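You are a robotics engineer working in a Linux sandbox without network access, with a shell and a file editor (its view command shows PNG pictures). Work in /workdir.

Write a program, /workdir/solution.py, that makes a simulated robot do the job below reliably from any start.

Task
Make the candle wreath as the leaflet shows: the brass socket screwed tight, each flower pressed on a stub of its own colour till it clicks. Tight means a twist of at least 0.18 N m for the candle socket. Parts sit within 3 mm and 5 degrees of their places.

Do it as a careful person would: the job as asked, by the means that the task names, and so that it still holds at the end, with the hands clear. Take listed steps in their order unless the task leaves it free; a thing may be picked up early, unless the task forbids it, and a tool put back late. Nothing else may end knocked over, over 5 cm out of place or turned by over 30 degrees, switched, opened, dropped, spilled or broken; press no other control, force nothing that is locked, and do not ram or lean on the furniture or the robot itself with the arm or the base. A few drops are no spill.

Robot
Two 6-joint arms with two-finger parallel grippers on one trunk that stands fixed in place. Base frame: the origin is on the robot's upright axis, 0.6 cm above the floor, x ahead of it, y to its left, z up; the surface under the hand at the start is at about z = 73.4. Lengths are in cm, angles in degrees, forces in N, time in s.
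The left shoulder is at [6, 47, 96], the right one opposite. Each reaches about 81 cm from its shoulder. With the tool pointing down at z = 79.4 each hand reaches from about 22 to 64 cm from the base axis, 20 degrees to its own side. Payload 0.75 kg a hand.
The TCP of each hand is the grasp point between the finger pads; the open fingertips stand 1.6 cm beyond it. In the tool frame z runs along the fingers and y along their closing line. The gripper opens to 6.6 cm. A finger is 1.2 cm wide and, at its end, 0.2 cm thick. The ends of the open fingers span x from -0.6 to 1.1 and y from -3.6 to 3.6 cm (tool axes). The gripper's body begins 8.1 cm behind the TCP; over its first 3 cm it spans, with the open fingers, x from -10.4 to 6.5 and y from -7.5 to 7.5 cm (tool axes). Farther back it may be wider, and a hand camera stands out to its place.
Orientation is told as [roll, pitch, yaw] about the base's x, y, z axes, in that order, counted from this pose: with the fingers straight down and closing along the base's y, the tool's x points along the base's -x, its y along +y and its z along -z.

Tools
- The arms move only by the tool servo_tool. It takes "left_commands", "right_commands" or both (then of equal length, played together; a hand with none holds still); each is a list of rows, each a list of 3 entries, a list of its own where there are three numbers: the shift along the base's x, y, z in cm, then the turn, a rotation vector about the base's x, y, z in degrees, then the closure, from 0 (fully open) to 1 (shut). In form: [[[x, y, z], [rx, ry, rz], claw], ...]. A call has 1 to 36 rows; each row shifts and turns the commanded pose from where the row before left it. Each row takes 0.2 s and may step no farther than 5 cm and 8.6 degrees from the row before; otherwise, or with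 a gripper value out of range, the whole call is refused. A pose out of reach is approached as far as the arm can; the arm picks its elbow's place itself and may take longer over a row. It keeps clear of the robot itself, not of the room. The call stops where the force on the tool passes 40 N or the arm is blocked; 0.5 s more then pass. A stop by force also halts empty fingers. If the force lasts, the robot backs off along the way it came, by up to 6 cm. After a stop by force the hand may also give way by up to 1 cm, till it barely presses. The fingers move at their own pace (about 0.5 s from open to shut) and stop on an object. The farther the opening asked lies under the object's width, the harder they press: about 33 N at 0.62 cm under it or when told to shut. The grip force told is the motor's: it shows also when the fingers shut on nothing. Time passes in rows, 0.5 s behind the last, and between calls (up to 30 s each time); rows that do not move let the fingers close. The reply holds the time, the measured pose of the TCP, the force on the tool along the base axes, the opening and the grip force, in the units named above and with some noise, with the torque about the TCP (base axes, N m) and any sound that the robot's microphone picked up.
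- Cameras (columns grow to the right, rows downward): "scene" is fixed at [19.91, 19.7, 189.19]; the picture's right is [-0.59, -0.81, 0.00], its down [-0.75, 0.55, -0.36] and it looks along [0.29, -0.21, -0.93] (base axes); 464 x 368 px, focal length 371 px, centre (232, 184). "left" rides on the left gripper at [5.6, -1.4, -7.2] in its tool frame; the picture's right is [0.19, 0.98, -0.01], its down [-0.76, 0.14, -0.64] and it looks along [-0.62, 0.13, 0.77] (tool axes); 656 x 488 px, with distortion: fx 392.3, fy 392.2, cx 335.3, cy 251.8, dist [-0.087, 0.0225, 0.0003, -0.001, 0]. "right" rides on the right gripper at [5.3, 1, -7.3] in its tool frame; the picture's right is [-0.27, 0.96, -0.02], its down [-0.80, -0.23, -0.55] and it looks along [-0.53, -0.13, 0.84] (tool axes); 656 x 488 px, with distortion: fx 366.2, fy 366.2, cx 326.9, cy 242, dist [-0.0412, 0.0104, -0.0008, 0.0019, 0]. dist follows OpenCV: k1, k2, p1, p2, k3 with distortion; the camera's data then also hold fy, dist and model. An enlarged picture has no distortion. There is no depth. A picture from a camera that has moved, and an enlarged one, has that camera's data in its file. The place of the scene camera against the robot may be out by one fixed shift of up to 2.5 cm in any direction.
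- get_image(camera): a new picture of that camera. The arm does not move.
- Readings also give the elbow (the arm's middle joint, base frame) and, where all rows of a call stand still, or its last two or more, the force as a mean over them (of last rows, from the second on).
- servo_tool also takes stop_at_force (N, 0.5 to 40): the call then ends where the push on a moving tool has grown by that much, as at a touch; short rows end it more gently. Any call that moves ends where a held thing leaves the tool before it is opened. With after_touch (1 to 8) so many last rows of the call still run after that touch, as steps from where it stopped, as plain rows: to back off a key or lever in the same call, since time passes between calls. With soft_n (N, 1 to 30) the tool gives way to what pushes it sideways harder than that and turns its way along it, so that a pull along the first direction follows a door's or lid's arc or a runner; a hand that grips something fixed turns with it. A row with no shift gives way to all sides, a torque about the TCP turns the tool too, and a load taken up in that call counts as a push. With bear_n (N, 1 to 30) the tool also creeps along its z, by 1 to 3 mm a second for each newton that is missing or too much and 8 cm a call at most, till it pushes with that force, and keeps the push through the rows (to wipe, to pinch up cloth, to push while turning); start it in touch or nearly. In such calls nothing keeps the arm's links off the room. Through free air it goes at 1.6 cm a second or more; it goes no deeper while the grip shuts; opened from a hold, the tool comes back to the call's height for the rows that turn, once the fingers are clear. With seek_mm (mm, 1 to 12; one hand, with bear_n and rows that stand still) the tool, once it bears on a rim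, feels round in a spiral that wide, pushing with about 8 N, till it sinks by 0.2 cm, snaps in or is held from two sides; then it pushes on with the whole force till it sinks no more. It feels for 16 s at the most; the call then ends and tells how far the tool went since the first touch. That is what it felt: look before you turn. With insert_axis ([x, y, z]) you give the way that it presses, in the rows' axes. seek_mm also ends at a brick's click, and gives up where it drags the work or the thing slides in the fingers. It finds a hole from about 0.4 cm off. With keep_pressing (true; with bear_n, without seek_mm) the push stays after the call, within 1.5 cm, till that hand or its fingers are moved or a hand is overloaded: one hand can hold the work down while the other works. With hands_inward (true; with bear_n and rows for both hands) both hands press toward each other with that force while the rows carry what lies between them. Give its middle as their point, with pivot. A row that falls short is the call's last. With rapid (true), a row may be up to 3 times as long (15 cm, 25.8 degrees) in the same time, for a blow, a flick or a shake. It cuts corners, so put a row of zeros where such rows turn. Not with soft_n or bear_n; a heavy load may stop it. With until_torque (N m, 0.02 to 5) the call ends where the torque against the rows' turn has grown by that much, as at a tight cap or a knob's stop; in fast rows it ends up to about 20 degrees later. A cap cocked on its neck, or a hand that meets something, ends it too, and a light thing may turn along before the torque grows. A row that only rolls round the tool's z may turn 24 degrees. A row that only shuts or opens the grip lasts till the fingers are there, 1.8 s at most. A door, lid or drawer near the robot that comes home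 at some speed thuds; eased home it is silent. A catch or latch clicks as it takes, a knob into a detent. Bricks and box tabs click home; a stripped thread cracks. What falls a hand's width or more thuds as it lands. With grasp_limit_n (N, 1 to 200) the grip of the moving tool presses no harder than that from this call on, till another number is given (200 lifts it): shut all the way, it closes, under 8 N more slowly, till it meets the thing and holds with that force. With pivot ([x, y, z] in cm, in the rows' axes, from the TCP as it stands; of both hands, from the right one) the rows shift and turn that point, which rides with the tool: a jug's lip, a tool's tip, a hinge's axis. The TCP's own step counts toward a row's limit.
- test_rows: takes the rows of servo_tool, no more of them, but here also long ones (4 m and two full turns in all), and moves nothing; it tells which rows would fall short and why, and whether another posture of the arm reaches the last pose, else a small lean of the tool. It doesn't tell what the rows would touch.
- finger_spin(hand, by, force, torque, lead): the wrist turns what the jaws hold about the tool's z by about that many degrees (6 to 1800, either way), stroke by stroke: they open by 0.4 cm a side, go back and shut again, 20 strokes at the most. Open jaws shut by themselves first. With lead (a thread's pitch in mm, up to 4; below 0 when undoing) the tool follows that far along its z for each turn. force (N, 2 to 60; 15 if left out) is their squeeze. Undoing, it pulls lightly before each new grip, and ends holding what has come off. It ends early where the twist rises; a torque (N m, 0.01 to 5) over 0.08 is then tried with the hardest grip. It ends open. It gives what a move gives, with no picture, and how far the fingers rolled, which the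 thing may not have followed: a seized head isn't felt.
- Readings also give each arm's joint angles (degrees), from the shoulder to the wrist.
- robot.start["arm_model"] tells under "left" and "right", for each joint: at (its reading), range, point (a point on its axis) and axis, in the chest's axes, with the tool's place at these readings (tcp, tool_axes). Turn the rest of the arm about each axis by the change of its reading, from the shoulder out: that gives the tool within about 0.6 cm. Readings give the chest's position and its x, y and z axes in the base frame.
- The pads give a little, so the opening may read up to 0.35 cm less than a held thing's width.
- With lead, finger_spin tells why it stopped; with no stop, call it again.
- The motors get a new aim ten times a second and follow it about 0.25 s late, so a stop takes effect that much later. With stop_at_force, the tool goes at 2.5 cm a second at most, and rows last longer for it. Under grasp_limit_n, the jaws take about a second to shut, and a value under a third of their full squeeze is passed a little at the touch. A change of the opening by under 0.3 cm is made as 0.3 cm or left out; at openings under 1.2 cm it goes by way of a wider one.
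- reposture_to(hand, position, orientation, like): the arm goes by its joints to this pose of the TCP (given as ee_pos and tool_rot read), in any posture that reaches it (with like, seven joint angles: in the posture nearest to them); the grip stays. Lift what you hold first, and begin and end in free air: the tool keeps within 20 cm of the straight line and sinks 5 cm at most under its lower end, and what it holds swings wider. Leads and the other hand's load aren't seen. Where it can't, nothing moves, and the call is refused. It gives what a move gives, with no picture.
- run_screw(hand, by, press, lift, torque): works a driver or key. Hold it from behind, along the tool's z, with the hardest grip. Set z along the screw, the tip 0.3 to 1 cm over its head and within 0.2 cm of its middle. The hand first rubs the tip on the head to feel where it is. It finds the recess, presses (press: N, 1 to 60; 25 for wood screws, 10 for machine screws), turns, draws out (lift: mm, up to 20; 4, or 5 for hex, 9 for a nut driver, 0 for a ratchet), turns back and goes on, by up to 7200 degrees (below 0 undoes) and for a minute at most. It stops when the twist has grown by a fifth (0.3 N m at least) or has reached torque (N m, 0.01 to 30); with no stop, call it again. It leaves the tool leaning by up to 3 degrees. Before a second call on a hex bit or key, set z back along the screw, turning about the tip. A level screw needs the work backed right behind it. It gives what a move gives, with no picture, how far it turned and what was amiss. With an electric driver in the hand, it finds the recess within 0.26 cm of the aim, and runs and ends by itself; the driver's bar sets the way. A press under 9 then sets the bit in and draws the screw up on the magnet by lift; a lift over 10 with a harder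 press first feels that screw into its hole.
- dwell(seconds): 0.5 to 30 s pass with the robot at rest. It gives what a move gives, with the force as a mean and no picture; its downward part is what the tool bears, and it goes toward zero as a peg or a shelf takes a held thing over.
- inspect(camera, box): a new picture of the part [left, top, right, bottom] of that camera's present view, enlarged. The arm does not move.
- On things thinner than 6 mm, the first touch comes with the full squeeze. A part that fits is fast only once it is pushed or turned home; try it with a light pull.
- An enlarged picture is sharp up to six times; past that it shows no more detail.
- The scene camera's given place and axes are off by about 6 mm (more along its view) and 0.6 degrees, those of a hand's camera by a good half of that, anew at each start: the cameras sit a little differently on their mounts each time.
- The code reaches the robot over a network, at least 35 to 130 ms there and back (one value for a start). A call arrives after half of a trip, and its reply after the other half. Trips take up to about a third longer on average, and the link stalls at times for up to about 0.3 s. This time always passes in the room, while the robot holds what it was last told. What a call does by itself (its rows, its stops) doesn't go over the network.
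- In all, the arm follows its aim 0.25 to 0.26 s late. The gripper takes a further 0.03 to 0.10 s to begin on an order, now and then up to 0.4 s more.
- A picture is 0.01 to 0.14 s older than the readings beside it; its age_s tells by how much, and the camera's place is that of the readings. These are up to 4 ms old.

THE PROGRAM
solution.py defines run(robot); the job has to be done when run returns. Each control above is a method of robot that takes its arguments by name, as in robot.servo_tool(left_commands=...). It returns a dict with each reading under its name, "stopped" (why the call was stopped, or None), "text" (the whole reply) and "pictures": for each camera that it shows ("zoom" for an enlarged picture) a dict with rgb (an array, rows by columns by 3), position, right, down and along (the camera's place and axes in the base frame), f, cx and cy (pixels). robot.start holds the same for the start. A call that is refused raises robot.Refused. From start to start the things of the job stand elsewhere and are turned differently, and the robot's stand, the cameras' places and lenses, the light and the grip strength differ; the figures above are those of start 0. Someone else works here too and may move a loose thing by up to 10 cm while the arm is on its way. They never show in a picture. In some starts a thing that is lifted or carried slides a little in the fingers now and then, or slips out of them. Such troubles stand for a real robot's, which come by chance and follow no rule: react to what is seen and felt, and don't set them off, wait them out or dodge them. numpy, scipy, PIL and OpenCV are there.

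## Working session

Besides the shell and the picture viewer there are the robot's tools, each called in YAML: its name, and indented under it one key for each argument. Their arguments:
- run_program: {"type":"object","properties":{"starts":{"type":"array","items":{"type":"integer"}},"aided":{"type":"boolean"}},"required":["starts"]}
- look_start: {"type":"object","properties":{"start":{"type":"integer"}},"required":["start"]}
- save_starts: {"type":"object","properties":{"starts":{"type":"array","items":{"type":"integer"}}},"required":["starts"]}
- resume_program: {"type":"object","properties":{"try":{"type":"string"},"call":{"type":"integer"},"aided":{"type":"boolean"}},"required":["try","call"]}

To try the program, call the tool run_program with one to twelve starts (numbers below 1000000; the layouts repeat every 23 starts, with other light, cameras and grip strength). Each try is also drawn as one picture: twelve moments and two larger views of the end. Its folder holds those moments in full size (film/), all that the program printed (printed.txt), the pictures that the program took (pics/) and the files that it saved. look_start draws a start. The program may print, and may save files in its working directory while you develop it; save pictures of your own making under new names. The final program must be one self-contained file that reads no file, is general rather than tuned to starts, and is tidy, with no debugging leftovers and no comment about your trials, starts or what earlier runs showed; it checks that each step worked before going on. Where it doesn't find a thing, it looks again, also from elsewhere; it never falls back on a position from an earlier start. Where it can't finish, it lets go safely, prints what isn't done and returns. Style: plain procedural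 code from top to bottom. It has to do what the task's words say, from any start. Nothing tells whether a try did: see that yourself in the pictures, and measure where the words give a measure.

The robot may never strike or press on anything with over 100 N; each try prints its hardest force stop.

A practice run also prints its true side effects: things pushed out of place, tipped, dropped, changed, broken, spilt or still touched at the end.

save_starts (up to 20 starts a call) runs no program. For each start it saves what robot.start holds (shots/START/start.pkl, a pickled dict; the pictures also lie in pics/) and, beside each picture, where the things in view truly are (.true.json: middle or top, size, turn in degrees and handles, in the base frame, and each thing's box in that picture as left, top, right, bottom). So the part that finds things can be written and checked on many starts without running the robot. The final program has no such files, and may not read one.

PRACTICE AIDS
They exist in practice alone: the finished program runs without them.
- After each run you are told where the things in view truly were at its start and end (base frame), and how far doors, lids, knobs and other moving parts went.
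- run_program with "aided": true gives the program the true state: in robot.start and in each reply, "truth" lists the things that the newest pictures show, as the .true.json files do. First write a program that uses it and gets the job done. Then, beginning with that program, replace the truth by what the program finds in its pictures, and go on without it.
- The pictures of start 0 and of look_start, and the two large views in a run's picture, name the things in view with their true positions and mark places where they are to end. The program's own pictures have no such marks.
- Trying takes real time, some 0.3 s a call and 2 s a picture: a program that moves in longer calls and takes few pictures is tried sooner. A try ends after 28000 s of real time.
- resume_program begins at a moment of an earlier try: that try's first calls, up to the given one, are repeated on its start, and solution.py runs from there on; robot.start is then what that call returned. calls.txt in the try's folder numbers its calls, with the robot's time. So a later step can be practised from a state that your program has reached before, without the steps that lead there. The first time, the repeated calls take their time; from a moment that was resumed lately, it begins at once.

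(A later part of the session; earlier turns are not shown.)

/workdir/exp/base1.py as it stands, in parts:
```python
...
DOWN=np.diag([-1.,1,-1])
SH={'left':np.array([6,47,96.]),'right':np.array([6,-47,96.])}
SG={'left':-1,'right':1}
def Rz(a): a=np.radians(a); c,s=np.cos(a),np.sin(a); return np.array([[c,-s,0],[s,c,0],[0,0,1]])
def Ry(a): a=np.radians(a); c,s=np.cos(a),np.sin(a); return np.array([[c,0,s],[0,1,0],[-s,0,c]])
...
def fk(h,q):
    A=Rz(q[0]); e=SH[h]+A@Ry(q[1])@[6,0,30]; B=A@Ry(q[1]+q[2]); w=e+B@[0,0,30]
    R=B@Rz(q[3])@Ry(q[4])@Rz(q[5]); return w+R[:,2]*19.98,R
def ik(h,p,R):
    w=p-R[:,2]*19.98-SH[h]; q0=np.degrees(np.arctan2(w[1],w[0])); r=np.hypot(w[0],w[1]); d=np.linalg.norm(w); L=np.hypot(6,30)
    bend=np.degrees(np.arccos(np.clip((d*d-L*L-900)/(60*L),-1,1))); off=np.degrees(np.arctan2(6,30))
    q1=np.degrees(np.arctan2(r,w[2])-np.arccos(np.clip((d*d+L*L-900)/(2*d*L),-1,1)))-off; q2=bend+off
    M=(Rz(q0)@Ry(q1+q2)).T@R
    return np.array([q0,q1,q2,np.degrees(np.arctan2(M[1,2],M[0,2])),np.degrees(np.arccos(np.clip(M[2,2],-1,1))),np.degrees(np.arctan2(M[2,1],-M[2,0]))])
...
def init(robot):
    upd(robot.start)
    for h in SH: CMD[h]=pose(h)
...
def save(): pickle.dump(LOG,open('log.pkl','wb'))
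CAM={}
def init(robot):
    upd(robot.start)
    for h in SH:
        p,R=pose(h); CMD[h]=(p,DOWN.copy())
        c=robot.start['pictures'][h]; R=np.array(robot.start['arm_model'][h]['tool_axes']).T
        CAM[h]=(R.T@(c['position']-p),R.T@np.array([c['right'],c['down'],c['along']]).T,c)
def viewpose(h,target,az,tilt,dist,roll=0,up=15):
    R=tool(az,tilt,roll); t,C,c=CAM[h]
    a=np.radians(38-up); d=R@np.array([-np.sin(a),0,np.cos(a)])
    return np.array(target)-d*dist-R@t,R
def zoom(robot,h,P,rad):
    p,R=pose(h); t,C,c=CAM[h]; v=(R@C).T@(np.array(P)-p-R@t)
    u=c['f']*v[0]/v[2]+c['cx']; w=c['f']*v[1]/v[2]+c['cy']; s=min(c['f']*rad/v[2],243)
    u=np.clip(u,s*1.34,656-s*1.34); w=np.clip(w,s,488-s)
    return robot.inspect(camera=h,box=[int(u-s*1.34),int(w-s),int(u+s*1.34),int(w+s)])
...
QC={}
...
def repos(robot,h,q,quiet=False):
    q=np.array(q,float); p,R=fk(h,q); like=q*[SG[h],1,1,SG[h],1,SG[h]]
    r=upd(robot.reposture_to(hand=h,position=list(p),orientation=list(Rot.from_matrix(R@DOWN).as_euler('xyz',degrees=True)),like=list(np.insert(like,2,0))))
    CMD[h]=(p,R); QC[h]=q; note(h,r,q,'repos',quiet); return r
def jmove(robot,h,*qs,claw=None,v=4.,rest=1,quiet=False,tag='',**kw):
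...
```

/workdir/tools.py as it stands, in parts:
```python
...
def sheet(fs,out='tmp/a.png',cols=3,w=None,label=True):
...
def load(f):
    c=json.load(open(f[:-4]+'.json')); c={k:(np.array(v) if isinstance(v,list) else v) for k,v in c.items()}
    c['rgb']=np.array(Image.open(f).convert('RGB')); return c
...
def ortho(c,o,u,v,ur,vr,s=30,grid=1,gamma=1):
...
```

View /workdir/tmp/a.png

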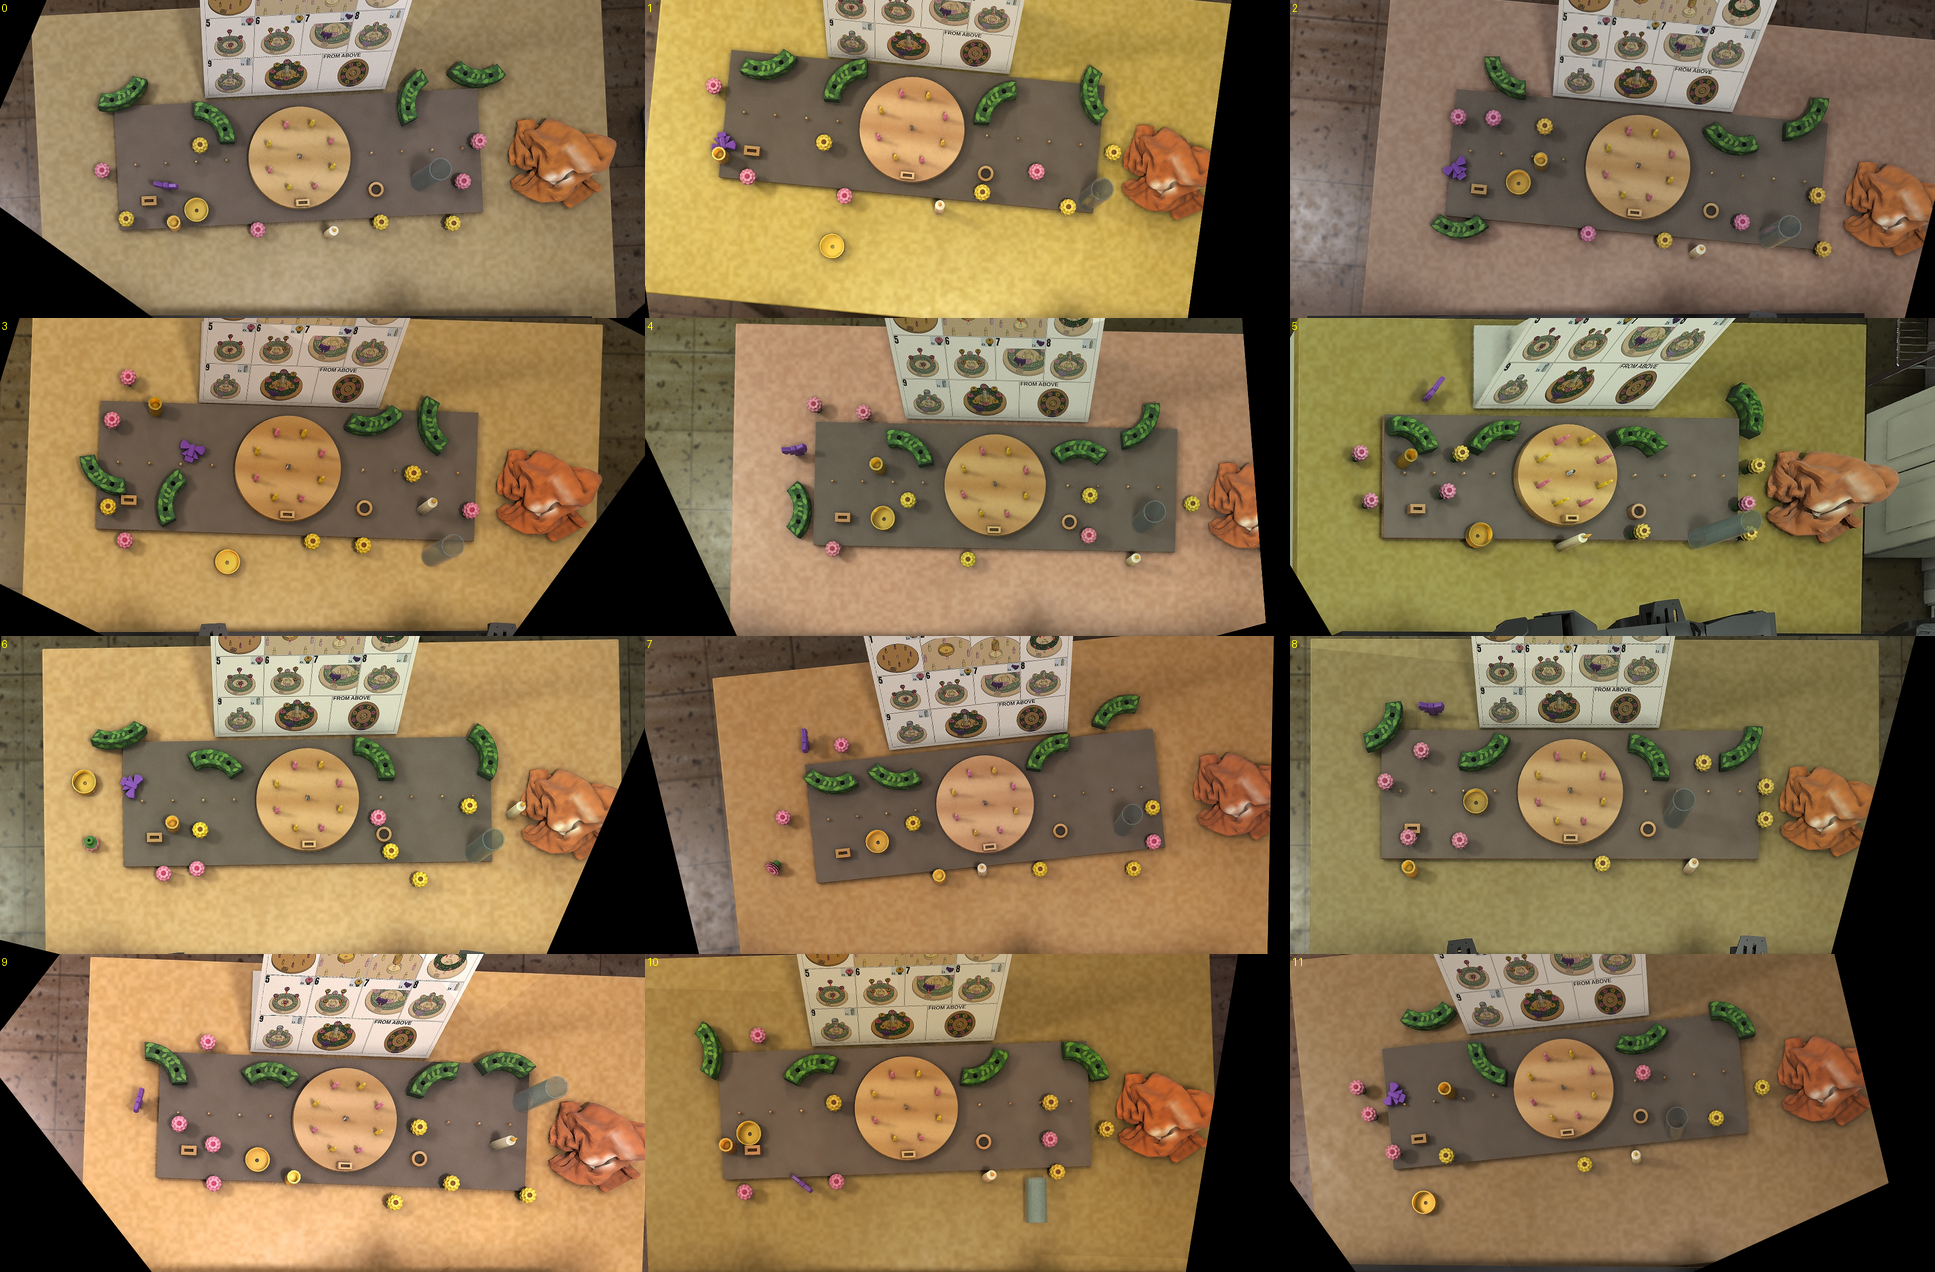

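```bash
cd /workdir && python3 -c "
from tools import *
import pickle
ims=[]
for s,x,y in ((9,40,2),(7,36.5,1.5),(6,44,49),(7,38,40),(10,35,-21),(5,59.5,42.5),(5,43,-31),(6,52,-50),(2,52.5,31),(11,59,45),(3,48,44),(10,49,44)):
    c=pickle.load(open(f'runs/009_start{s}/mosaic.pkl','rb'))
    ims.append(ortho(c,[x,y,75.5],[0,-1,0],[-1,0,0],(-7,7),(-7,7),s=20,grid=0))
for s in range(12):
    c=pickle.load(open(f'runs/009_start{s}/mosaic.pkl','rb'))
    x,y=[(55,0),(62,8),(53,-11),(57,3),(53,-11),(56,5),(54,-1),(53,-9),(56,5),(54,-10),(56,9),(61,6)][s]
    ims.append(ortho(c,[x+15,y,75],[0,-1,0],[-.55,0,-.83],(-26,26),(-38,4),s=10,grid=0))
sheet(ims,cols=6,w=280)
"
```

```text
(no output)
```

View /workdir/tmp/a.png

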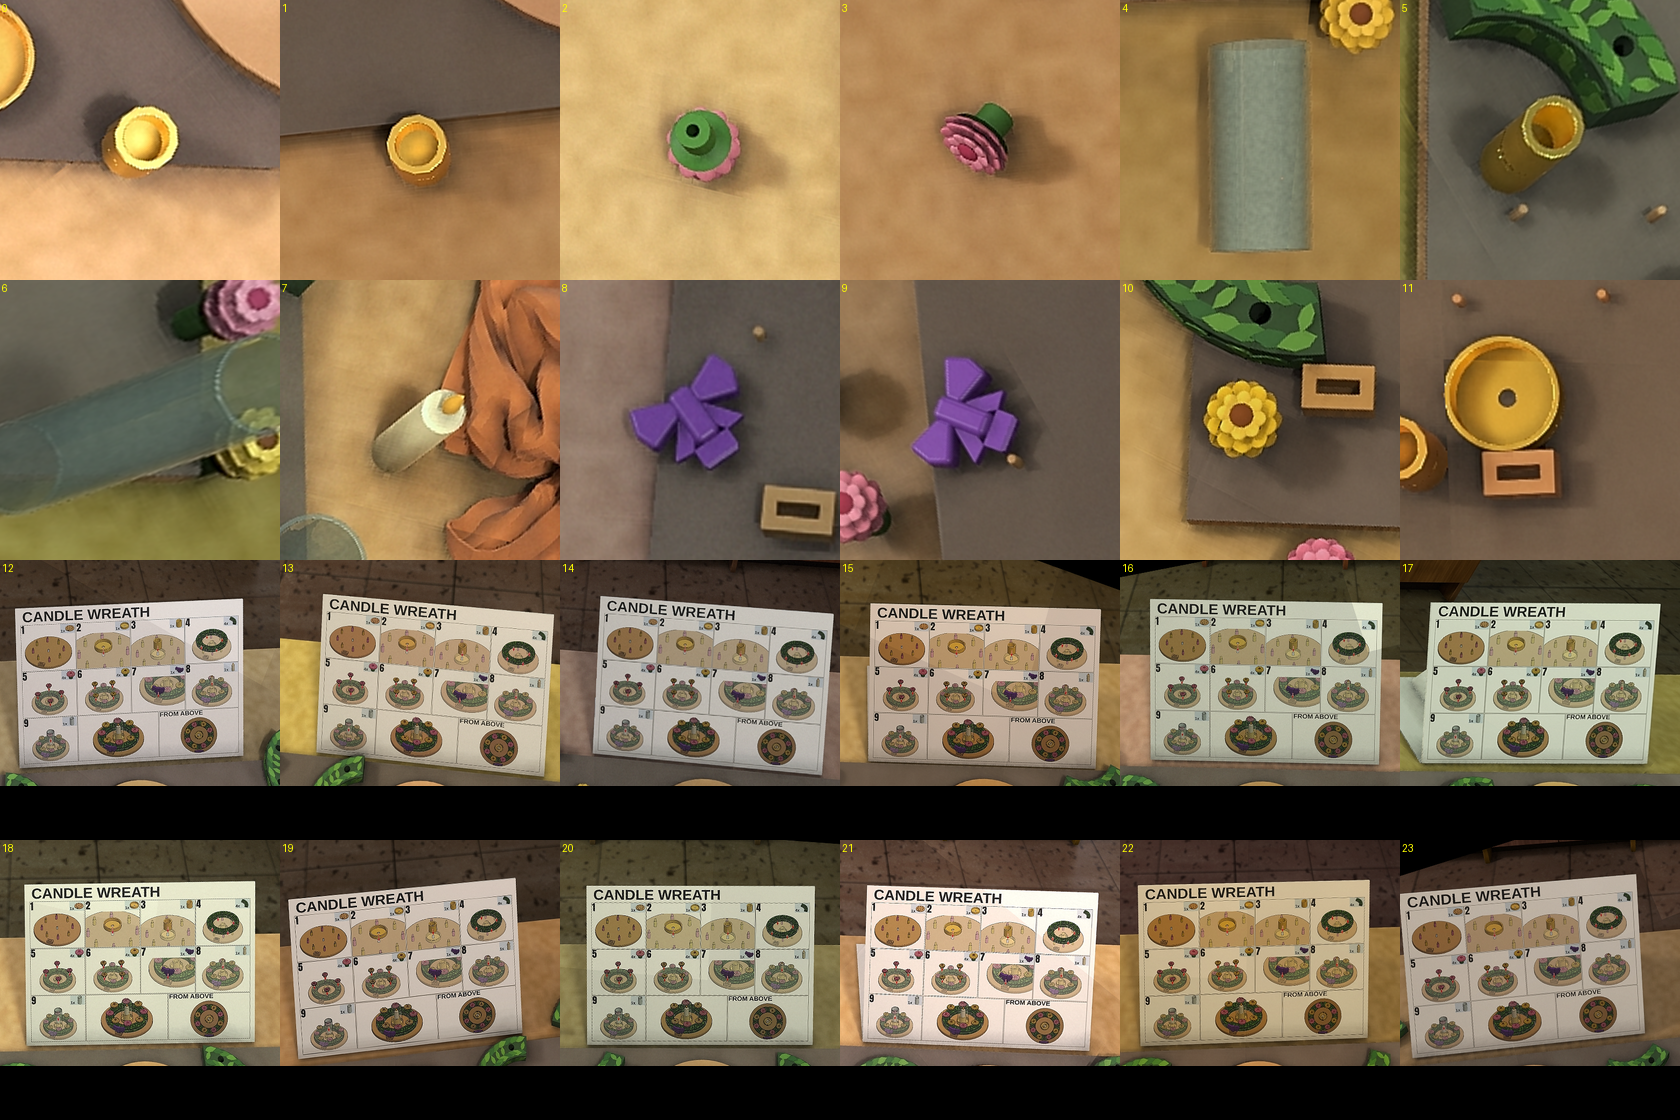

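```bash
cd /workdir && cat exp/base1.py > solution.py; cat >> solution.py <<'EOF'
def run(robot):
    init(robot)
    try: go(robot)
    finally: save()
def go(robot):
    x0=robot.start['truth'][0]['centre'][0] if isinstance(robot.start['truth'],list) else robot.start['truth']['things'][0]['centre'][0]
    B=np.array({77.5:[61.2,8.1,77],71.5:[56,5,76],47.9:[53,-11,77]}[x0])
    rng=np.random.default_rng(int(x0))
    for h in SH: repos(robot,h,[85*SG[h],-25,115,0,90,0],quiet=True)
    for h in SH:
        t,C,c=CAM[h]; qs=[]
        while len(qs)<40:
            az=rng.uniform(-110,110); R=Rz(az)@Ry(-rng.uniform(-15,40))@DOWN
            a=np.radians(24); v=np.array([-np.sin(a),-t[1]/11,np.cos(a)]); v/=np.linalg.norm(v)
            R=R@Rot.from_rotvec(v*rng.normal()*.3).as_matrix()
            p=B-R@v*rng.uniform(22,48)-R@t
            q=ik(h,p,R)
            if np.linalg.norm(fk(h,q)[0]-p)>.01 or q[2]<28 or q[2]>140 or abs(q[3])>90 or not 18<q[4]<115 or abs(q[5])>130 or p[2]<92 or p[0]>B[0]+2 or (p+R@[0,8,-9])[2]<92 or (p+R@[0,-8,-9])[2]<92: continue
            qs.append(q)
        repos(robot,h,[30*SG[h],0,90,0,70,0],quiet=True)
        while qs:
            i=int(np.argmin([np.abs(q-QC[h]).sum() for q in qs])); q=qs.pop(i)
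            r=jmove(robot,h,q,rest=3,quiet=True,tag='view')
            if 'out of reach' in r['text']: repos(robot,h,q)
            z=robot.inspect(camera=h,box=[0,0,656,488])['pictures']['zoom']
            LOG[-1]['pic']=z
        repos(robot,h,[30*SG[h],0,90,0,70,0],quiet=True)
        if h=='left' and x0==77.5:
            repos(robot,h,ik(h,*viewpose(h,[79,-4,81],-25,22,25)))
            robot.get_image(camera=h);zoom(robot,h,[79,-4,81],7)
            zoom(robot,h,[81,9,81],7)
            repos(robot,h,[30*SG[h],0,90,0,70,0],quiet=True)
        for cl in (0,.3,.5,.7):
            jmove(robot,h,[30*SG[h],0,90,0,110,0],claw=cl,rest=4,tag='claw',quiet=True)
            LOG[-1]['pic']=robot.inspect(camera=h,box=[0,0,656,488])['pictures']['zoom']
        jmove(robot,h,[30*SG[h],0,90,0,70,0],claw=0,quiet=True)
        repos(robot,h,[85*SG[h],-25,115,0,90,0],quiet=True)
    pickle.dump(robot.start,open('start.pkl','wb'))
EOF
```

```text
(no output)
```

run_program:
  starts: [1,4,8]
  aided: true

```text
start 1: the program ran to its end; ended at 234 s after 191 calls; force stops 0; side effects: none; picture: runs/010_start1/film.png
truly, at the start (base frame, cm): leafy arc middle [77.5, 39.7, 76.8], turned 103.0 degrees; leafy arc middle [74.2, 22.3, 76.8], turned -48.0 degrees; leafy arc middle [69.0, -11.7, 76.8], turned -46.0 degrees; leafy arc middle [70.7, -34.2, 76.8], turned 9.0 degrees; brass drip ring middle [36.4, 25.5, 75.3], turned -32.0 degrees; battery candle middle [44.9, 0.9, 78.6], turned -93.0 degrees; clear chimney middle [47.2, -33.5, 80.9], turned 58.0 degrees; purple bow middle [60.1, 50.3, 76.4], turned -80.0 degrees; pink silk flower middle [51.8, 44.1, 77.3], turned 20.0 degrees; yellow silk flower middle [59.5, 26.9, 77.3], turned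 175.0 degrees; pink silk flower middle [47.7, 22.4, 76.2], turned 173.0 degrees; yellow silk flower middle [48.2, -8.7, 77.3], turned -46.0 degrees; pink silk flower middle [52.9, -21.0, 77.3], turned 162.0 degrees; yellow silk flower middle [57.5, -38.7, 76.2], turned 171.0 degrees; pink silk flower middle [72.8, 52.2, 76.2], turned -10.0 degrees; yellow silk flower middle [44.9, -28.1, 77.3], turned 56.0 degrees
truly, at the end (base frame, cm): leafy arc middle [77.5, 39.7, 76.8], turned 103.0 degrees; leafy arc middle [74.2, 22.3, 76.8], turned -48.0 degrees; leafy arc middle [69.0, -11.7, 76.8], turned -46.0 degrees; leafy arc middle [70.7, -34.2, 76.8], turned 9.0 degrees; brass drip ring middle [36.4, 25.5, 75.3], turned -32.0 degrees; battery candle middle [44.9, 0.9, 78.6], turned -93.0 degrees; clear chimney middle [47.2, -33.5, 80.9], turned 58.0 degrees; purple bow middle [60.1, 50.3, 76.4], turned -80.0 degrees; pink silk flower middle [51.8, 44.1, 77.3], turned 20.0 degrees; yellow silk flower middle [59.5, 26.9, 77.3], turned 175.0 degrees; pink silk flower middle [47.7, 22.4, 76.2], turned 173.0 degrees; yellow silk flower middle [48.2, -8.7, 77.3], turned -46.0 degrees; pink silk flower middle [52.9, -21.0, 77.3], turned 162.0 degrees; yellow silk flower middle [57.5, -38.7, 76.2], turned 171.0 degrees; pink silk flower middle [72.8, 52.2, 76.2], turned -10.0 degrees; yellow silk flower middle [44.9, -28.1, 77.3], turned 56.0 degrees
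repos l 108.5 [59.94, 9.09, 89.58] [0.2, -19.8, -25.1] e [ 0.2  0.3  2.2 -0.3 -0.3  0.2] F [-0.6, 1.5, 0.3] [0.02, 0.16, -0.04] w 6.59 []

start 4: the program ran to its end; ended at 245 s after 186 calls; force stops 0; side effects: none; picture: runs/010_start4/film.png
truly, at the start (base frame, cm): leafy arc middle [47.9, 34.1, 75.9], turned 180.0 degrees; leafy arc middle [61.9, 8.6, 77.0], turned -124.0 degrees; leafy arc middle [60.9, -29.9, 77.0], turned -91.0 degrees; leafy arc middle [66.8, -43.9, 77.0], turned 141.0 degrees; brass drip ring middle [45.8, 14.6, 76.5], turned -29.0 degrees; battery candle middle [36.4, -42.0, 78.6], turned 36.0 degrees; clear chimney middle [45.2, -44.4, 80.9], turned 90.0 degrees; purple bow middle [61.0, 34.3, 77.1], turned -79.0 degrees; pink silk flower middle [41.7, -31.9, 77.4], turned 80.0 degrees; yellow silk flower middle [36.5, -4.7, 76.4], turned -54.0 degrees; pink silk flower middle [38.8, 25.8, 76.4], turned 0.0 degrees; yellow silk flower middle [50.8, -32.1, 77.4], turned 115.0 degrees; pink silk flower middle [71.4, 30.2, 76.4], turned -136.0 degrees; yellow silk flower middle [49.2, -55.5, 76.4], turned 63.0 degrees; pink silk flower middle [69.7, 19.0, 76.4], turned -22.0 degrees; yellow silk flower middle [49.6, 8.6, 77.4], turned -30.0 degrees
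truly, at the end (base frame, cm): leafy arc middle [47.9, 34.1, 75.9], turned 180.0 degrees; leafy arc middle [61.9, 8.6, 77.0], turned -124.0 degrees; leafy arc middle [60.9, -29.9, 77.0], turned -91.0 degrees; leafy arc middle [66.8, -43.9, 77.0], turned 141.0 degrees; brass drip ring middle [45.8, 14.6, 76.5], turned -29.0 degrees; battery candle middle [36.4, -42.0, 78.6], turned 36.0 degrees; clear chimney middle [45.2, -44.4, 80.9], turned 90.0 degrees; purple bow middle [61.0, 34.3, 77.1], turned -79.0 degrees; pink silk flower middle [41.7, -31.9, 77.4], turned 80.0 degrees; yellow silk flower middle [36.5, -4.7, 76.4], turned -54.0 degrees; pink silk flower middle [38.8, 25.8, 76.4], turned 0.0 degrees; yellow silk flower middle [50.8, -32.1, 77.4], turned 115.0 degrees; pink silk flower middle [71.4, 30.2, 76.4], turned -136.0 degrees; yellow silk flower middle [49.2, -55.5, 76.4], turned 63.0 degrees; pink silk flower middle [69.7, 19.0, 76.4], turned -22.0 degrees; yellow silk flower middle [49.6, 8.6, 77.4], turned -30.0 degrees

start 8: the program ran to its end; ended at 237 s after 186 calls; force stops 0; side effects: none; picture: runs/010_start8/film.png
truly, at the start (base frame, cm): leafy arc middle [71.5, 47.5, 75.8], turned 144.0 degrees; leafy arc middle [65.4, 24.4, 75.8], turned 120.0 degrees; leafy arc middle [64.8, -13.7, 75.8], turned -139.0 degrees; leafy arc middle [66.6, -34.9, 75.8], turned 135.0 degrees; brass drip ring middle [54.5, 26.5, 75.3], turned -21.0 degrees; battery candle middle [39.0, -23.0, 77.6], turned -142.0 degrees; clear chimney middle [51.1, -19.5, 79.9], turned 14.0 degrees; purple bow middle [75.7, 36.5, 75.9], turned -91.0 degrees; pink silk flower middle [58.4, 47.0, 76.3], turned 155.0 degrees; yellow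 silk flower middle [39.9, -2.8, 75.2], turned 43.0 degrees; pink silk flower middle [44.9, 30.0, 76.3], turned 152.0 degrees; yellow silk flower middle [50.3, -40.4, 75.2], turned 20.0 degrees; pink silk flower middle [45.6, 41.7, 76.3], turned 14.0 degrees; yellow silk flower middle [62.8, -25.9, 76.3], turned -122.0 degrees; pink silk flower middle [65.5, 38.7, 76.3], turned -172.0 degrees; yellow silk flower middle [57.9, -40.6, 75.2], turned 89.0 degrees
truly, at the end (base frame, cm): leafy arc middle [71.5, 47.5, 75.8], turned 144.0 degrees; leafy arc middle [65.4, 24.4, 75.8], turned 120.0 degrees; leafy arc middle [64.8, -13.7, 75.8], turned -139.0 degrees; leafy arc middle [66.6, -34.9, 75.8], turned 135.0 degrees; brass drip ring middle [54.5, 26.5, 75.3], turned -21.0 degrees; battery candle middle [39.0, -23.0, 77.6], turned -142.0 degrees; clear chimney middle [51.1, -19.5, 79.9], turned 14.0 degrees; purple bow middle [75.7, 36.5, 75.9], turned -91.0 degrees; pink silk flower middle [58.4, 47.0, 76.3], turned 155.0 degrees; yellow silk flower middle [39.9, -2.8, 75.2], turned 43.0 degrees; pink silk flower middle [44.9, 30.0, 76.3], turned 152.0 degrees; yellow silk flower middle [50.3, -40.4, 75.2], turned 20.0 degrees; pink silk flower middle [45.6, 41.7, 76.3], turned 14.0 degrees; yellow silk flower middle [62.8, -25.9, 76.3], turned -122.0 degrees; pink silk flower middle [65.5, 38.7, 76.3], turned -172.0 degrees; yellow silk flower middle [57.9, -40.6, 75.2], turned 89.0 degrees
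```

```bash
cd /workdir; d=$(ls -d runs/*_start1 | tail -1); echo $d; python3 -c "
from tools import *
import pickle
fs=sorted(glob.glob('$d/pics/*.png'))
i=[k for k,f in enumerate(fs) if 'left' in f][-1]
sheet([fs[i+1],fs[i+2],fs[5],fs[20],fs[i+4],fs[i+6]],cols=3,w=560)
print(load(fs[5])['f'],load(fs[5])['cx'],load(fs[5]).keys())
"
```

```text
runs/010_start1
364.7 336.7 dict_keys(['position', 'right', 'down', 'along', 'f', 'cx', 'cy', 'age_s', 'rgb'])
```

View /workdir/tmp/a.png

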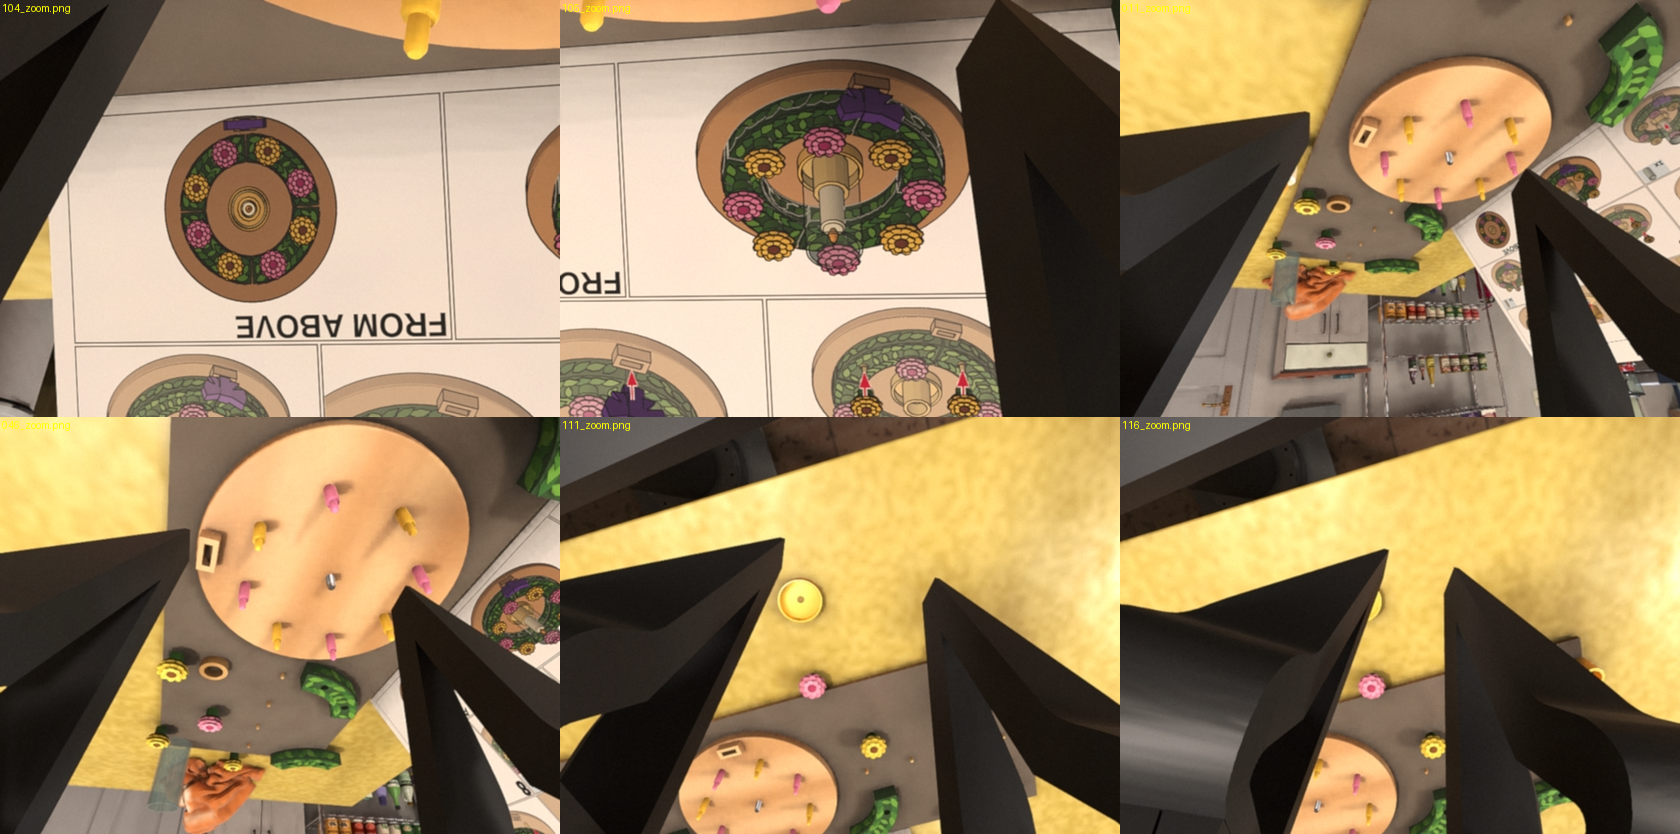

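```bash
cd /workdir
mkdir -p src && cat > src/10_geometry.py <<'EOF'
"""Assemble the candle wreath with two arms.

Lengths are in cm and angles in degrees; poses are 4x4 matrices in the base frame.
"""
import cv2
import numpy as np
from scipy import ndimage
from scipy.optimize import least_squares
from scipy.spatial import cKDTree
from scipy.spatial.transform import Rotation

# ---------------------------------------------------------------- geometry

X, Y, Z = np.eye(3)


def unit(v):
    v = np.asarray(v, float)
    return v / np.maximum(np.linalg.norm(v, axis=-1, keepdims=True), 1e-12)


def length(v):
    return np.linalg.norm(v, axis=-1)


def heading(v):
    return np.degrees(np.arctan2(v[1], v[0]))


def toward(angle):
    return np.array([np.cos(np.radians(angle)), np.sin(np.radians(angle)), 0.0])


def wrapped(angle):
    return (angle + 180.0) % 360.0 - 180.0


def angle_between(a, b):
    return np.degrees(np.arccos(np.clip(unit(a) @ unit(b), -1, 1)))


def shift(v):
    pose = np.eye(4)
    pose[:3, 3] = v
    return pose


def turn(vector, about=None):
    """The turn by a rotation vector, about the origin or a given point."""
    pose = np.eye(4)
    pose[:3, :3] = cv2.Rodrigues(np.radians(np.asarray(vector, float)))[0]
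    if about is not None:
        pose[:3, 3] = about - pose[:3, :3] @ about
    return pose


def turn_vector(pose):
    return Rotation.from_matrix(pose[:3, :3]).as_rotvec(degrees=True)


def turn_onto(a, b, about=None):
    """The shortest turn that takes direction a to direction b."""
    return turn(unit(np.cross(a, b)) * angle_between(a, b), about)


def twist(six):
    pose = turn(six[3:6])
    pose[:3, 3] = six[:3]
    return pose


def untwist(pose):
    return np.r_[pose[:3, 3], turn_vector(pose)]


def inverse(pose):
    return np.linalg.inv(pose)


def moved(pose, points):
    return np.asarray(points, float) @ pose[:3, :3].T + pose[:3, 3]


def place(pose):
    return pose[:3, 3].copy()


def standing(position, yaw=0.0):
    return shift(position) @ turn(Z * yaw)


EOF
cat > src/20_solids.py <<'EOF'
# ---------------------------------------------------------------- solids
# A solid holds triangles (for hiding), points on its edges with the normals of the two faces
# that meet there (for outlines), and painted points on its skin (for colour and clearance).

PAINTS = ["wood", "brass", "green", "pink", "yellow", "purple", "cream", "glass", "other"]


def loft(rings, paints, step=0.3):
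    """The solid spanned by polygons of equal corner count; one paint, or one for each band."""
    a = np.asarray(rings, float)
    b = np.roll(a, -1, axis=1)
    names = [paints] * (len(a) - 1) if isinstance(paints, str) else paints
    paint = np.repeat([PAINTS.index(name) for name in names], a.shape[1]).reshape(len(a) - 1, -1)
    cross = np.cross(b[1:] - a[:-1], a[1:] - b[:-1])
    normal = unit(cross)
    start = np.r_[a[1:-1], a[:-1]].reshape(-1, 3)
    span = np.r_[b[1:-1], a[1:]].reshape(-1, 3) - start
    one = np.r_[normal[:-1], normal].reshape(-1, 3)
    two = np.r_[normal[1:], np.roll(normal, 1, axis=1)].reshape(-1, 3)
    bend = (one * two).sum(1)
    sharp = (bend < 0.6) | np.r_[paint[:-1] != paint[1:], paint < 0].ravel()
    count = np.where(sharp | (bend < 0.9999), np.ceil(length(span) / step - 1e-6), 0).astype(int)
    i = np.repeat(np.arange(len(count)), count)
    along = (np.arange(len(i)) - (np.cumsum(count) - count)[i] + 0.5) / count[i]
    quads = np.stack([a[:-1], b[:-1], b[1:], a[1:]], axis=2).reshape(-1, 4, 3)
    faces = np.r_[quads[:, :3], quads[:, [0, 2, 3]]]
    faces = faces[length(np.cross(faces[:, 1] - faces[:, 0], faces[:, 2] - faces[:, 0])) > 1e-6]
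    area = np.cumsum(length(cross).ravel() / 2)
    k = np.arange(int(area[-1] / step ** 2) + 1)
    j = np.searchsorted(area, (k + 0.5) * area[-1] / len(k))
    u, v = (k * 0.7549 % 1)[:, None], (k * 0.5698 % 1)[:, None]
    q = quads[j]
    skin = (q[:, 0] * (1 - u) + q[:, 1] * u) * (1 - v) + (q[:, 3] * (1 - u) + q[:, 2] * u) * v
    return {"faces": faces, "edge": start[i] + span[i] * along[:, None], "span": span[i] / count[i, None],
            "one": one[i], "two": two[i], "sharp": sharp[i],
            "skin": skin, "normal": normal.reshape(-1, 3)[j], "paint": paint.ravel()[j]}


def lathe(profile, paints, sides=32, step=0.3):
    """A solid of revolution about z from (radius, height) pairs."""
    circle = np.array([toward(360.0 * (k + 0.5) / sides) for k in range(sides)])
    return loft([circle * radius + Z * height for radius, height in profile], paints, step)


def prism(corners, low, high, paint, step=0.3):
    """An upright prism over a convex, counter-clockwise polygon."""
    ring = np.c_[corners, np.zeros(len(corners))]
    middle = np.tile(ring.mean(0), (len(ring), 1))
    return loft([middle + Z * low, ring + Z * low, ring + Z * high, middle + Z * high], paint, step)


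def rectangle(x0, x1, y0, y1):
    return np.array([[x0, y0], [x1, y0], [x1, y1], [x0, y1]], float)


def posed(solid, pose):
    out = dict(solid)
    for key in ("faces", "edge", "skin"):
        out[key] = moved(pose, solid[key])
    for key in ("span", "one", "two", "normal"):
        out[key] = solid[key] @ pose[:3, :3].T
    return out


def scaled(solid, size):
    return posed(solid, np.diag([size, size, size, 1.0]))


def joined(solids):
    return {key: np.concatenate([solid[key] for solid in solids]) for key in solids[0]}


EOF
cat > src/30_vision.py <<'EOF'
# ---------------------------------------------------------------- fitting solids to pictures
# A view holds a picture ("rgb"), its camera's pose and pinhole ("f", "c") and the triangles of
# whatever is known to stand in the way ("screens").


def as_view(picture):
    pose = shift(picture["position"])
    axes = np.array([picture["right"], picture["down"], picture["along"]], float).T
    pose[:3, :3] = Rotation.from_matrix(axes).as_matrix()
    return {"rgb": np.asarray(picture["rgb"], np.uint8), "pose": pose, "f": float(picture["f"]),
            "c": np.array([picture["cx"], picture["cy"]], float) - 0.5, "screens": np.zeros((0, 3, 3))}


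def project(view, points):
    local = (np.asarray(points, float) - view["pose"][:3, 3]) @ view["pose"][:3, :3]
    return view["f"] * local[..., :2] / np.maximum(local[..., 2:], 1e-3) + view["c"]


def on_level(view, pixels, height):
    """Where the rays through these pixels meet a level plane."""
    flat = (np.asarray(pixels, float) - view["c"]) / view["f"]
    rays = np.concatenate([flat, np.ones_like(flat[..., :1])], axis=-1) @ view["pose"][:3, :3].T
    eye = place(view["pose"])
    return eye + rays * (height - eye[2]) / np.minimum(rays[..., 2:], -1e-3)


def in_picture(view, pixels, border=2):
    rows, columns = view["rgb"].shape[:2]
    return np.all((pixels >= border) & (pixels <= [columns - 1 - border, rows - 1 - border]), axis=-1)


def sample(image, pixels):
    pixels = np.asarray(pixels, np.float32)
    grid = pixels.reshape(len(pixels), -1, 2)
    return cv2.remap(image, grid, None, cv2.INTER_LINEAR).reshape(pixels.shape[:-1] + image.shape[2:])


def hidden(eye, points, faces, slack=0.12):
    """Which points lie behind any of the triangles."""
    if not len(faces) or not len(points):
        return np.zeros(len(points), bool)
    rays = points - eye
    rays = rays * (1 - slack / length(rays))[:, None]
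    corners = faces - eye
    middle = corners.mean(1)
    radius = length(corners - middle[:, None]).max(1)
    axis = unit(unit(rays).mean(0))
    cone = np.arccos(np.clip((unit(rays) @ axis).min(), -1, 1))
    spread = np.where(radius < length(middle), np.arcsin(np.minimum(radius / length(middle), 1)), np.pi)
    a, b, c = corners[np.arccos(np.clip(unit(middle) @ axis, -1, 1)) < cone + spread].transpose(1, 0, 2)
    volume = (np.cross(a, b) * c).sum(1)
    volume = np.where(np.abs(volume) < 1e-9, 1e-9, volume)[:, None]
    rays = rays.astype(np.float32)
    u, v, w = (rays @ (np.cross(p, q) / volume).T.astype(np.float32) for p, q in ((b, c), (c, a), (a, b)))
    return ((u > 0) & (v > 0) & (w > 0) & (u + v + w > 1)).any(1)


def outline(solid, pose, view):
    """The visible edge points of a solid, with their normals in the picture and their lengths."""
    eye = moved(inverse(pose), place(view["pose"]))
    look = unit(eye - solid["edge"])
    one, two = (look * solid["one"]).sum(1), (look * solid["two"]).sum(1)
    i = np.flatnonzero((one * two < 0) | (solid["sharp"] & (one > 0.08) & (two > 0.08)))
    i = i[in_picture(view, project(view, moved(pose, solid["edge"][i])))]
    i = i[~hidden(eye, solid["edge"][i] + 0.02 * unit(solid["one"][i] + solid["two"][i]), solid["faces"])]
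    i = i[~hidden(place(view["pose"]), moved(pose, solid["edge"][i]), view["screens"])]
    points = moved(pose, solid["edge"][i])
    run = project(view, points + 0.01 * solid["span"][i] @ pose[:3, :3].T) - project(view, points)
    weight = length(np.cross(solid["span"][i], look[i])) * np.where(one[i] * two[i] < 0, 1.0, 0.6)
    return points, unit(run[:, ::-1] * [1, -1]), np.minimum(weight, 0.3)


def close_up(view, points, margin, detail):
    """The part of a view around these points, at no more than detail pixels a cm, with its edge maps."""
    per_cm = view["f"] / length(points.mean(0) - place(view["pose"]))
    pixels = project(view, points)
    size = np.array(view["rgb"].shape[1::-1])
    low = np.clip(pixels.min(0) - margin * per_cm - 6, 0, size - 16).astype(int)
    high = np.clip(pixels.max(0) + margin * per_cm + 6, low + 16, size).astype(int)
    rgb = view["rgb"][low[1]:high[1], low[0]:high[0]]
    factor = min(1.0, max(detail / per_cm, 8 / (high - low).min()))
    if factor < 1:
        rgb = cv2.resize(rgb, None, fx=factor, fy=factor, interpolation=cv2.INTER_AREA)
    lab = cv2.cvtColor(rgb.astype(np.float32) / 255, cv2.COLOR_RGB2Lab) * np.float32([0.7, 1, 1])
    lab = cv2.GaussianBlur(lab, (0, 0), 0.7)
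    gx, gy = cv2.Scharr(lab, cv2.CV_32F, 1, 0) / 32, cv2.Scharr(lab, cv2.CV_32F, 0, 1) / 32
    xx, yy, xy = (gx * gx).sum(2), (gy * gy).sum(2), (gx * gy).sum(2)
    edges = np.dstack([xx - yy, 2 * xy])
    faint = np.float32(np.clip(8 * np.percentile(xx + yy, 30), 0.3, 1.5))
    return dict(view, rgb=rgb, f=view["f"] * factor, c=(view["c"] - low + 0.5) * factor - 0.5,
                per_cm=per_cm * factor, edges=edges, ways=edges / (xx + yy + faint)[..., None])


def edge_response(field, pixels, normals):
    """How much of an edge with these normals the field has at these pixels (points by trials)."""
    value = sample(field, pixels)
    nx, ny = normals[:, :1], normals[:, 1:]
    return value[..., 0] * (nx * nx - ny * ny) + value[..., 1] * 2 * nx * ny


def slide(view, points, normals, weight, reach):
    """The shift across the view that lays an outline best on the picture's edges, and its score."""
    if len(points) < 5:
        return np.zeros(3), 0.0
    steps = np.arange(-np.ceil(reach * view["per_cm"]), np.ceil(reach * view["per_cm"]) + 1)
    trials = np.stack(np.meshgrid(steps, steps), axis=-1).reshape(-1, 2)
    trials = trials[length(trials) <= steps[-1]]
    scores = weight @ edge_response(view["ways"], project(view, points)[:, None] + trials, normals) / weight.sum()
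    best = np.argmax(scores)
    depth = (points.mean(0) - place(view["pose"])) @ view["pose"][:3, 2]
    return view["pose"][:3, :2] @ trials[best] * depth / view["f"], scores[best]


def edges_near(view, pixels, normals, reach):
    """The offsets along the normals at which the picture has edges, and how clear these are."""
    steps = np.arange(-np.ceil(reach) - 1, np.ceil(reach) + 1.1, 0.5)
    across = pixels[:, None] + steps[None, :, None] * normals[:, None]
    height = ndimage.gaussian_filter1d(np.sqrt(np.maximum(edge_response(view["edges"], across, normals), 0)), 1.0)
    left, mid, right = height[:, :-2], height[:, 1:-1], height[:, 2:]
    clear = np.maximum(edge_response(view["ways"], across[:, 1:-1], normals), 0) ** 2 * ((mid > left) & (mid >= right))
    clear *= np.minimum(1, 2.5 * mid / (ndimage.maximum_filter1d(mid, 15) + 1e-6)) ** 2
    offsets = steps[1:-1] + np.clip(0.25 * (right - left) / np.maximum(2 * mid - left - right, 1e-6), -0.25, 0.25)
    top = np.argsort(-clear, axis=1)[:, :5]
    return np.take_along_axis(offsets, top, 1), np.take_along_axis(clear, top, 1)


def fit(solid, pose, views, spread, frame=None, reach=0.4, detail=45, expected=None):
    """Refine a solid's pose on the edges of the views.

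    spread tells how far it may lie from the expected pose: three shifts and three turns in the axes of
    frame and, if given, a change of size. reach is how far the outline may be off at first.
    Returns the pose, the share of the outline found in each view and the covariance in frame's axes.
    """
    spread = np.maximum(np.r_[spread, 0.0][:7], 1e-6)
    frame = shift(place(pose)) if frame is None else frame
    back = inverse(frame)
    state = np.zeros(7) if expected is None else np.r_[untwist(back @ pose @ inverse(expected) @ frame), 0]
    corners = solid["skin"][::max(1, len(solid["skin"]) // 200)]
    shares, stiffness = np.zeros(len(views)), np.diag(spread ** -2.0)
    while True:
        last = reach * detail <= 3.01
        terms = []
        for k, whole in enumerate(views):
            view = close_up(whole, moved(pose, corners), 2 * reach + 0.4, min(detail, max(14, 7 / reach)))
            points, normals, weight = outline(solid, pose, view)
            if len(points) < 5:
                continue
            pixels = project(view, points)
            width = max(reach * view["per_cm"], 2.5)
            local = moved(back, points)
            nudged = [moved(twist(step), local) for step in np.eye(6) * 1e-3] + [local * 1.001]
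            slope = np.array([((project(view, moved(frame, p)) - pixels) * normals).sum(1) * 1e3 for p in nudged]).T
            terms.append((k, slope, *edges_near(view, pixels, normals, 1.5 * width), weight, width))
        change = np.zeros(7)
        for blur in np.geomspace(0.7, 0.3, 8):
            stiffness, pull = np.diag(spread ** -2.0), -state / spread ** 2
            for k, slope, offsets, clear, weight, width in terms:
                miss = (offsets - (slope @ change)[:, None]) / width
                match = clear * np.exp(-0.5 * (miss / blur) ** 2)
                match *= (weight / (match.sum(1) + 0.15) / (blur * width) ** 2 * 3)[:, None]
                stiffness = stiffness + slope.T @ (slope * match.sum(1)[:, None])
                pull = pull + slope.T @ (match * offsets).sum(1)
                shares[k] = weight @ (np.sqrt(clear) * np.exp(-2 * miss ** 2)).max(1) / weight.sum()
            change = np.linalg.solve(stiffness, pull)
        state += change
        pose = frame @ twist(change) @ np.diag([1 + change[6]] * 3 + [1]) @ back @ pose
        if last:
            return pose, shares, np.linalg.inv(stiffness)[:6, :6]
        reach = max(reach / 2, 3 / detail)


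EOF
cat > build.py <<'EOF'
import glob,sys
txt=''.join(open(f).read() for f in sorted(glob.glob('/workdir/src/*.py')))
open('/workdir/lib.py','w').write(txt)
if len(sys.argv)>1:
    open('/workdir/solution.py','w').write(txt.rstrip('\n')+'\n'+''.join('\n\n'+open(f).read() for f in sys.argv[1:] if f!='final'))
EOF
cat >> tools.py <<'EOF'
def draw(L,view,items,margin=None,size=None,flip=False):
    """items: (solid,pose[,colour]); crop round them if margin"""
    v=view; im=v['rgb']; lo=np.zeros(2); k=1
    if margin is not None:
        P=np.concatenate([L.moved(i[1],i[0]['skin']) for i in items]); px=L.project(v,P); m=margin*v['f']/L.length(P.mean(0)-L.place(v['pose']))
        c=(px.min(0)+px.max(0))/2; r=(px.max(0)-px.min(0)).max()/2+m; r=min(r,600); lo=c-r; k=(size or 400)/(2*r)
        im=cv2.warpAffine(im,np.array([[k,0,-lo[0]*k],[0,k,-lo[1]*k]]),(size or 400,)*2,flags=cv2.INTER_CUBIC)
    im=im.copy()
    for it in items:
        p,n,w=L.outline(it[0],it[1],v)
        for u in (L.project(v,p)-lo)*k: cv2.circle(im,(int(u[0]*16),int(u[1]*16)),14,it[2] if len(it)>2 else (0,255,255),-1,cv2.LINE_AA,4)
    return np.ascontiguousarray(im[::-1,::-1]) if flip else im
EOF
python3 build.py; cat > tmp/t3.py <<'EOF'
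import sys; sys.path[:0]=['.']
from tools import *; import lib as L; from lib import *
import pickle,time
np.set_printoptions(precision=3,suppress=True,linewidth=200)
G=dict(R=12.5,th=1.2,rs=8.2,r1=.45,h1=2.4,r2=.28,h2=3.3,h3=3.6,r3=.18,sr=.38,sh=1.4,sx=11.1,a=1.65,b=.9,c=1.1,d=.38,bh=1.2)
def base(G):
    g=type('g',(),G)
    stub=lathe([(0,0),(g.r1,0),(g.r1,g.h1),(g.r2,g.h1),(g.r2,g.h2),(g.r3,g.h3),(0,g.h3)],'other',16)
    def rr(a,b,z): return np.c_[rectangle(-b,b,-a,a),[z]*4]
    blk=loft([rr(0,0,0),rr(g.a,g.b,0),rr(g.a,g.b,g.bh),rr(g.c,g.d,g.bh),rr(g.c,g.d,0.01)],'wood')
    return joined([lathe([(g.R,-g.th),(g.R,0),(0,0)],'wood',120,.7),lathe([(0,0),(g.sr,0),(g.sr,g.sh),(0,g.sh)],'other',16),posed(blk,shift([-g.sx,0,0]))]+[posed(stub,shift(toward(22.5+45*k)*g.rs)) for k in range(8)])
if __name__=='__main__':
  ims=[]
  for s,p,yaw in ((8,[56,5,75.9],0),(5,[56,5,77],0),(1,[62,8,77],-4)):
    v=as_view(pickle.load(open(f'runs/009_start{s}/mosaic.pkl','rb')))
    b=base(G); T=standing(p,yaw); t=time.time()
    T,sh,cov=fit(b,T,[v],[3,3,0,0,0,10,.05],reach=1.6); T,sh,cov=fit(b,T,[v],[3,3,0,0,0,10,.05],reach=.8);print(T[:3,3],length(T[:3,0]),sh,time.time()-t)
    ims.append(draw(L,v,[(b,T)],.5,600))
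  sheet(ims)
EOF
python3 tmp/t3.py
```

```text
[55.615  4.849 75.9  ] 0.9785621009698086 [0.711] 0.3158304691314697
[54.798  6.819 77.   ] 0.9221705642558605 [0.674] 0.16832232475280762
[61.468  7.935 77.   ] 0.9668696910217244 [0.712] 0.23351359367370605
```

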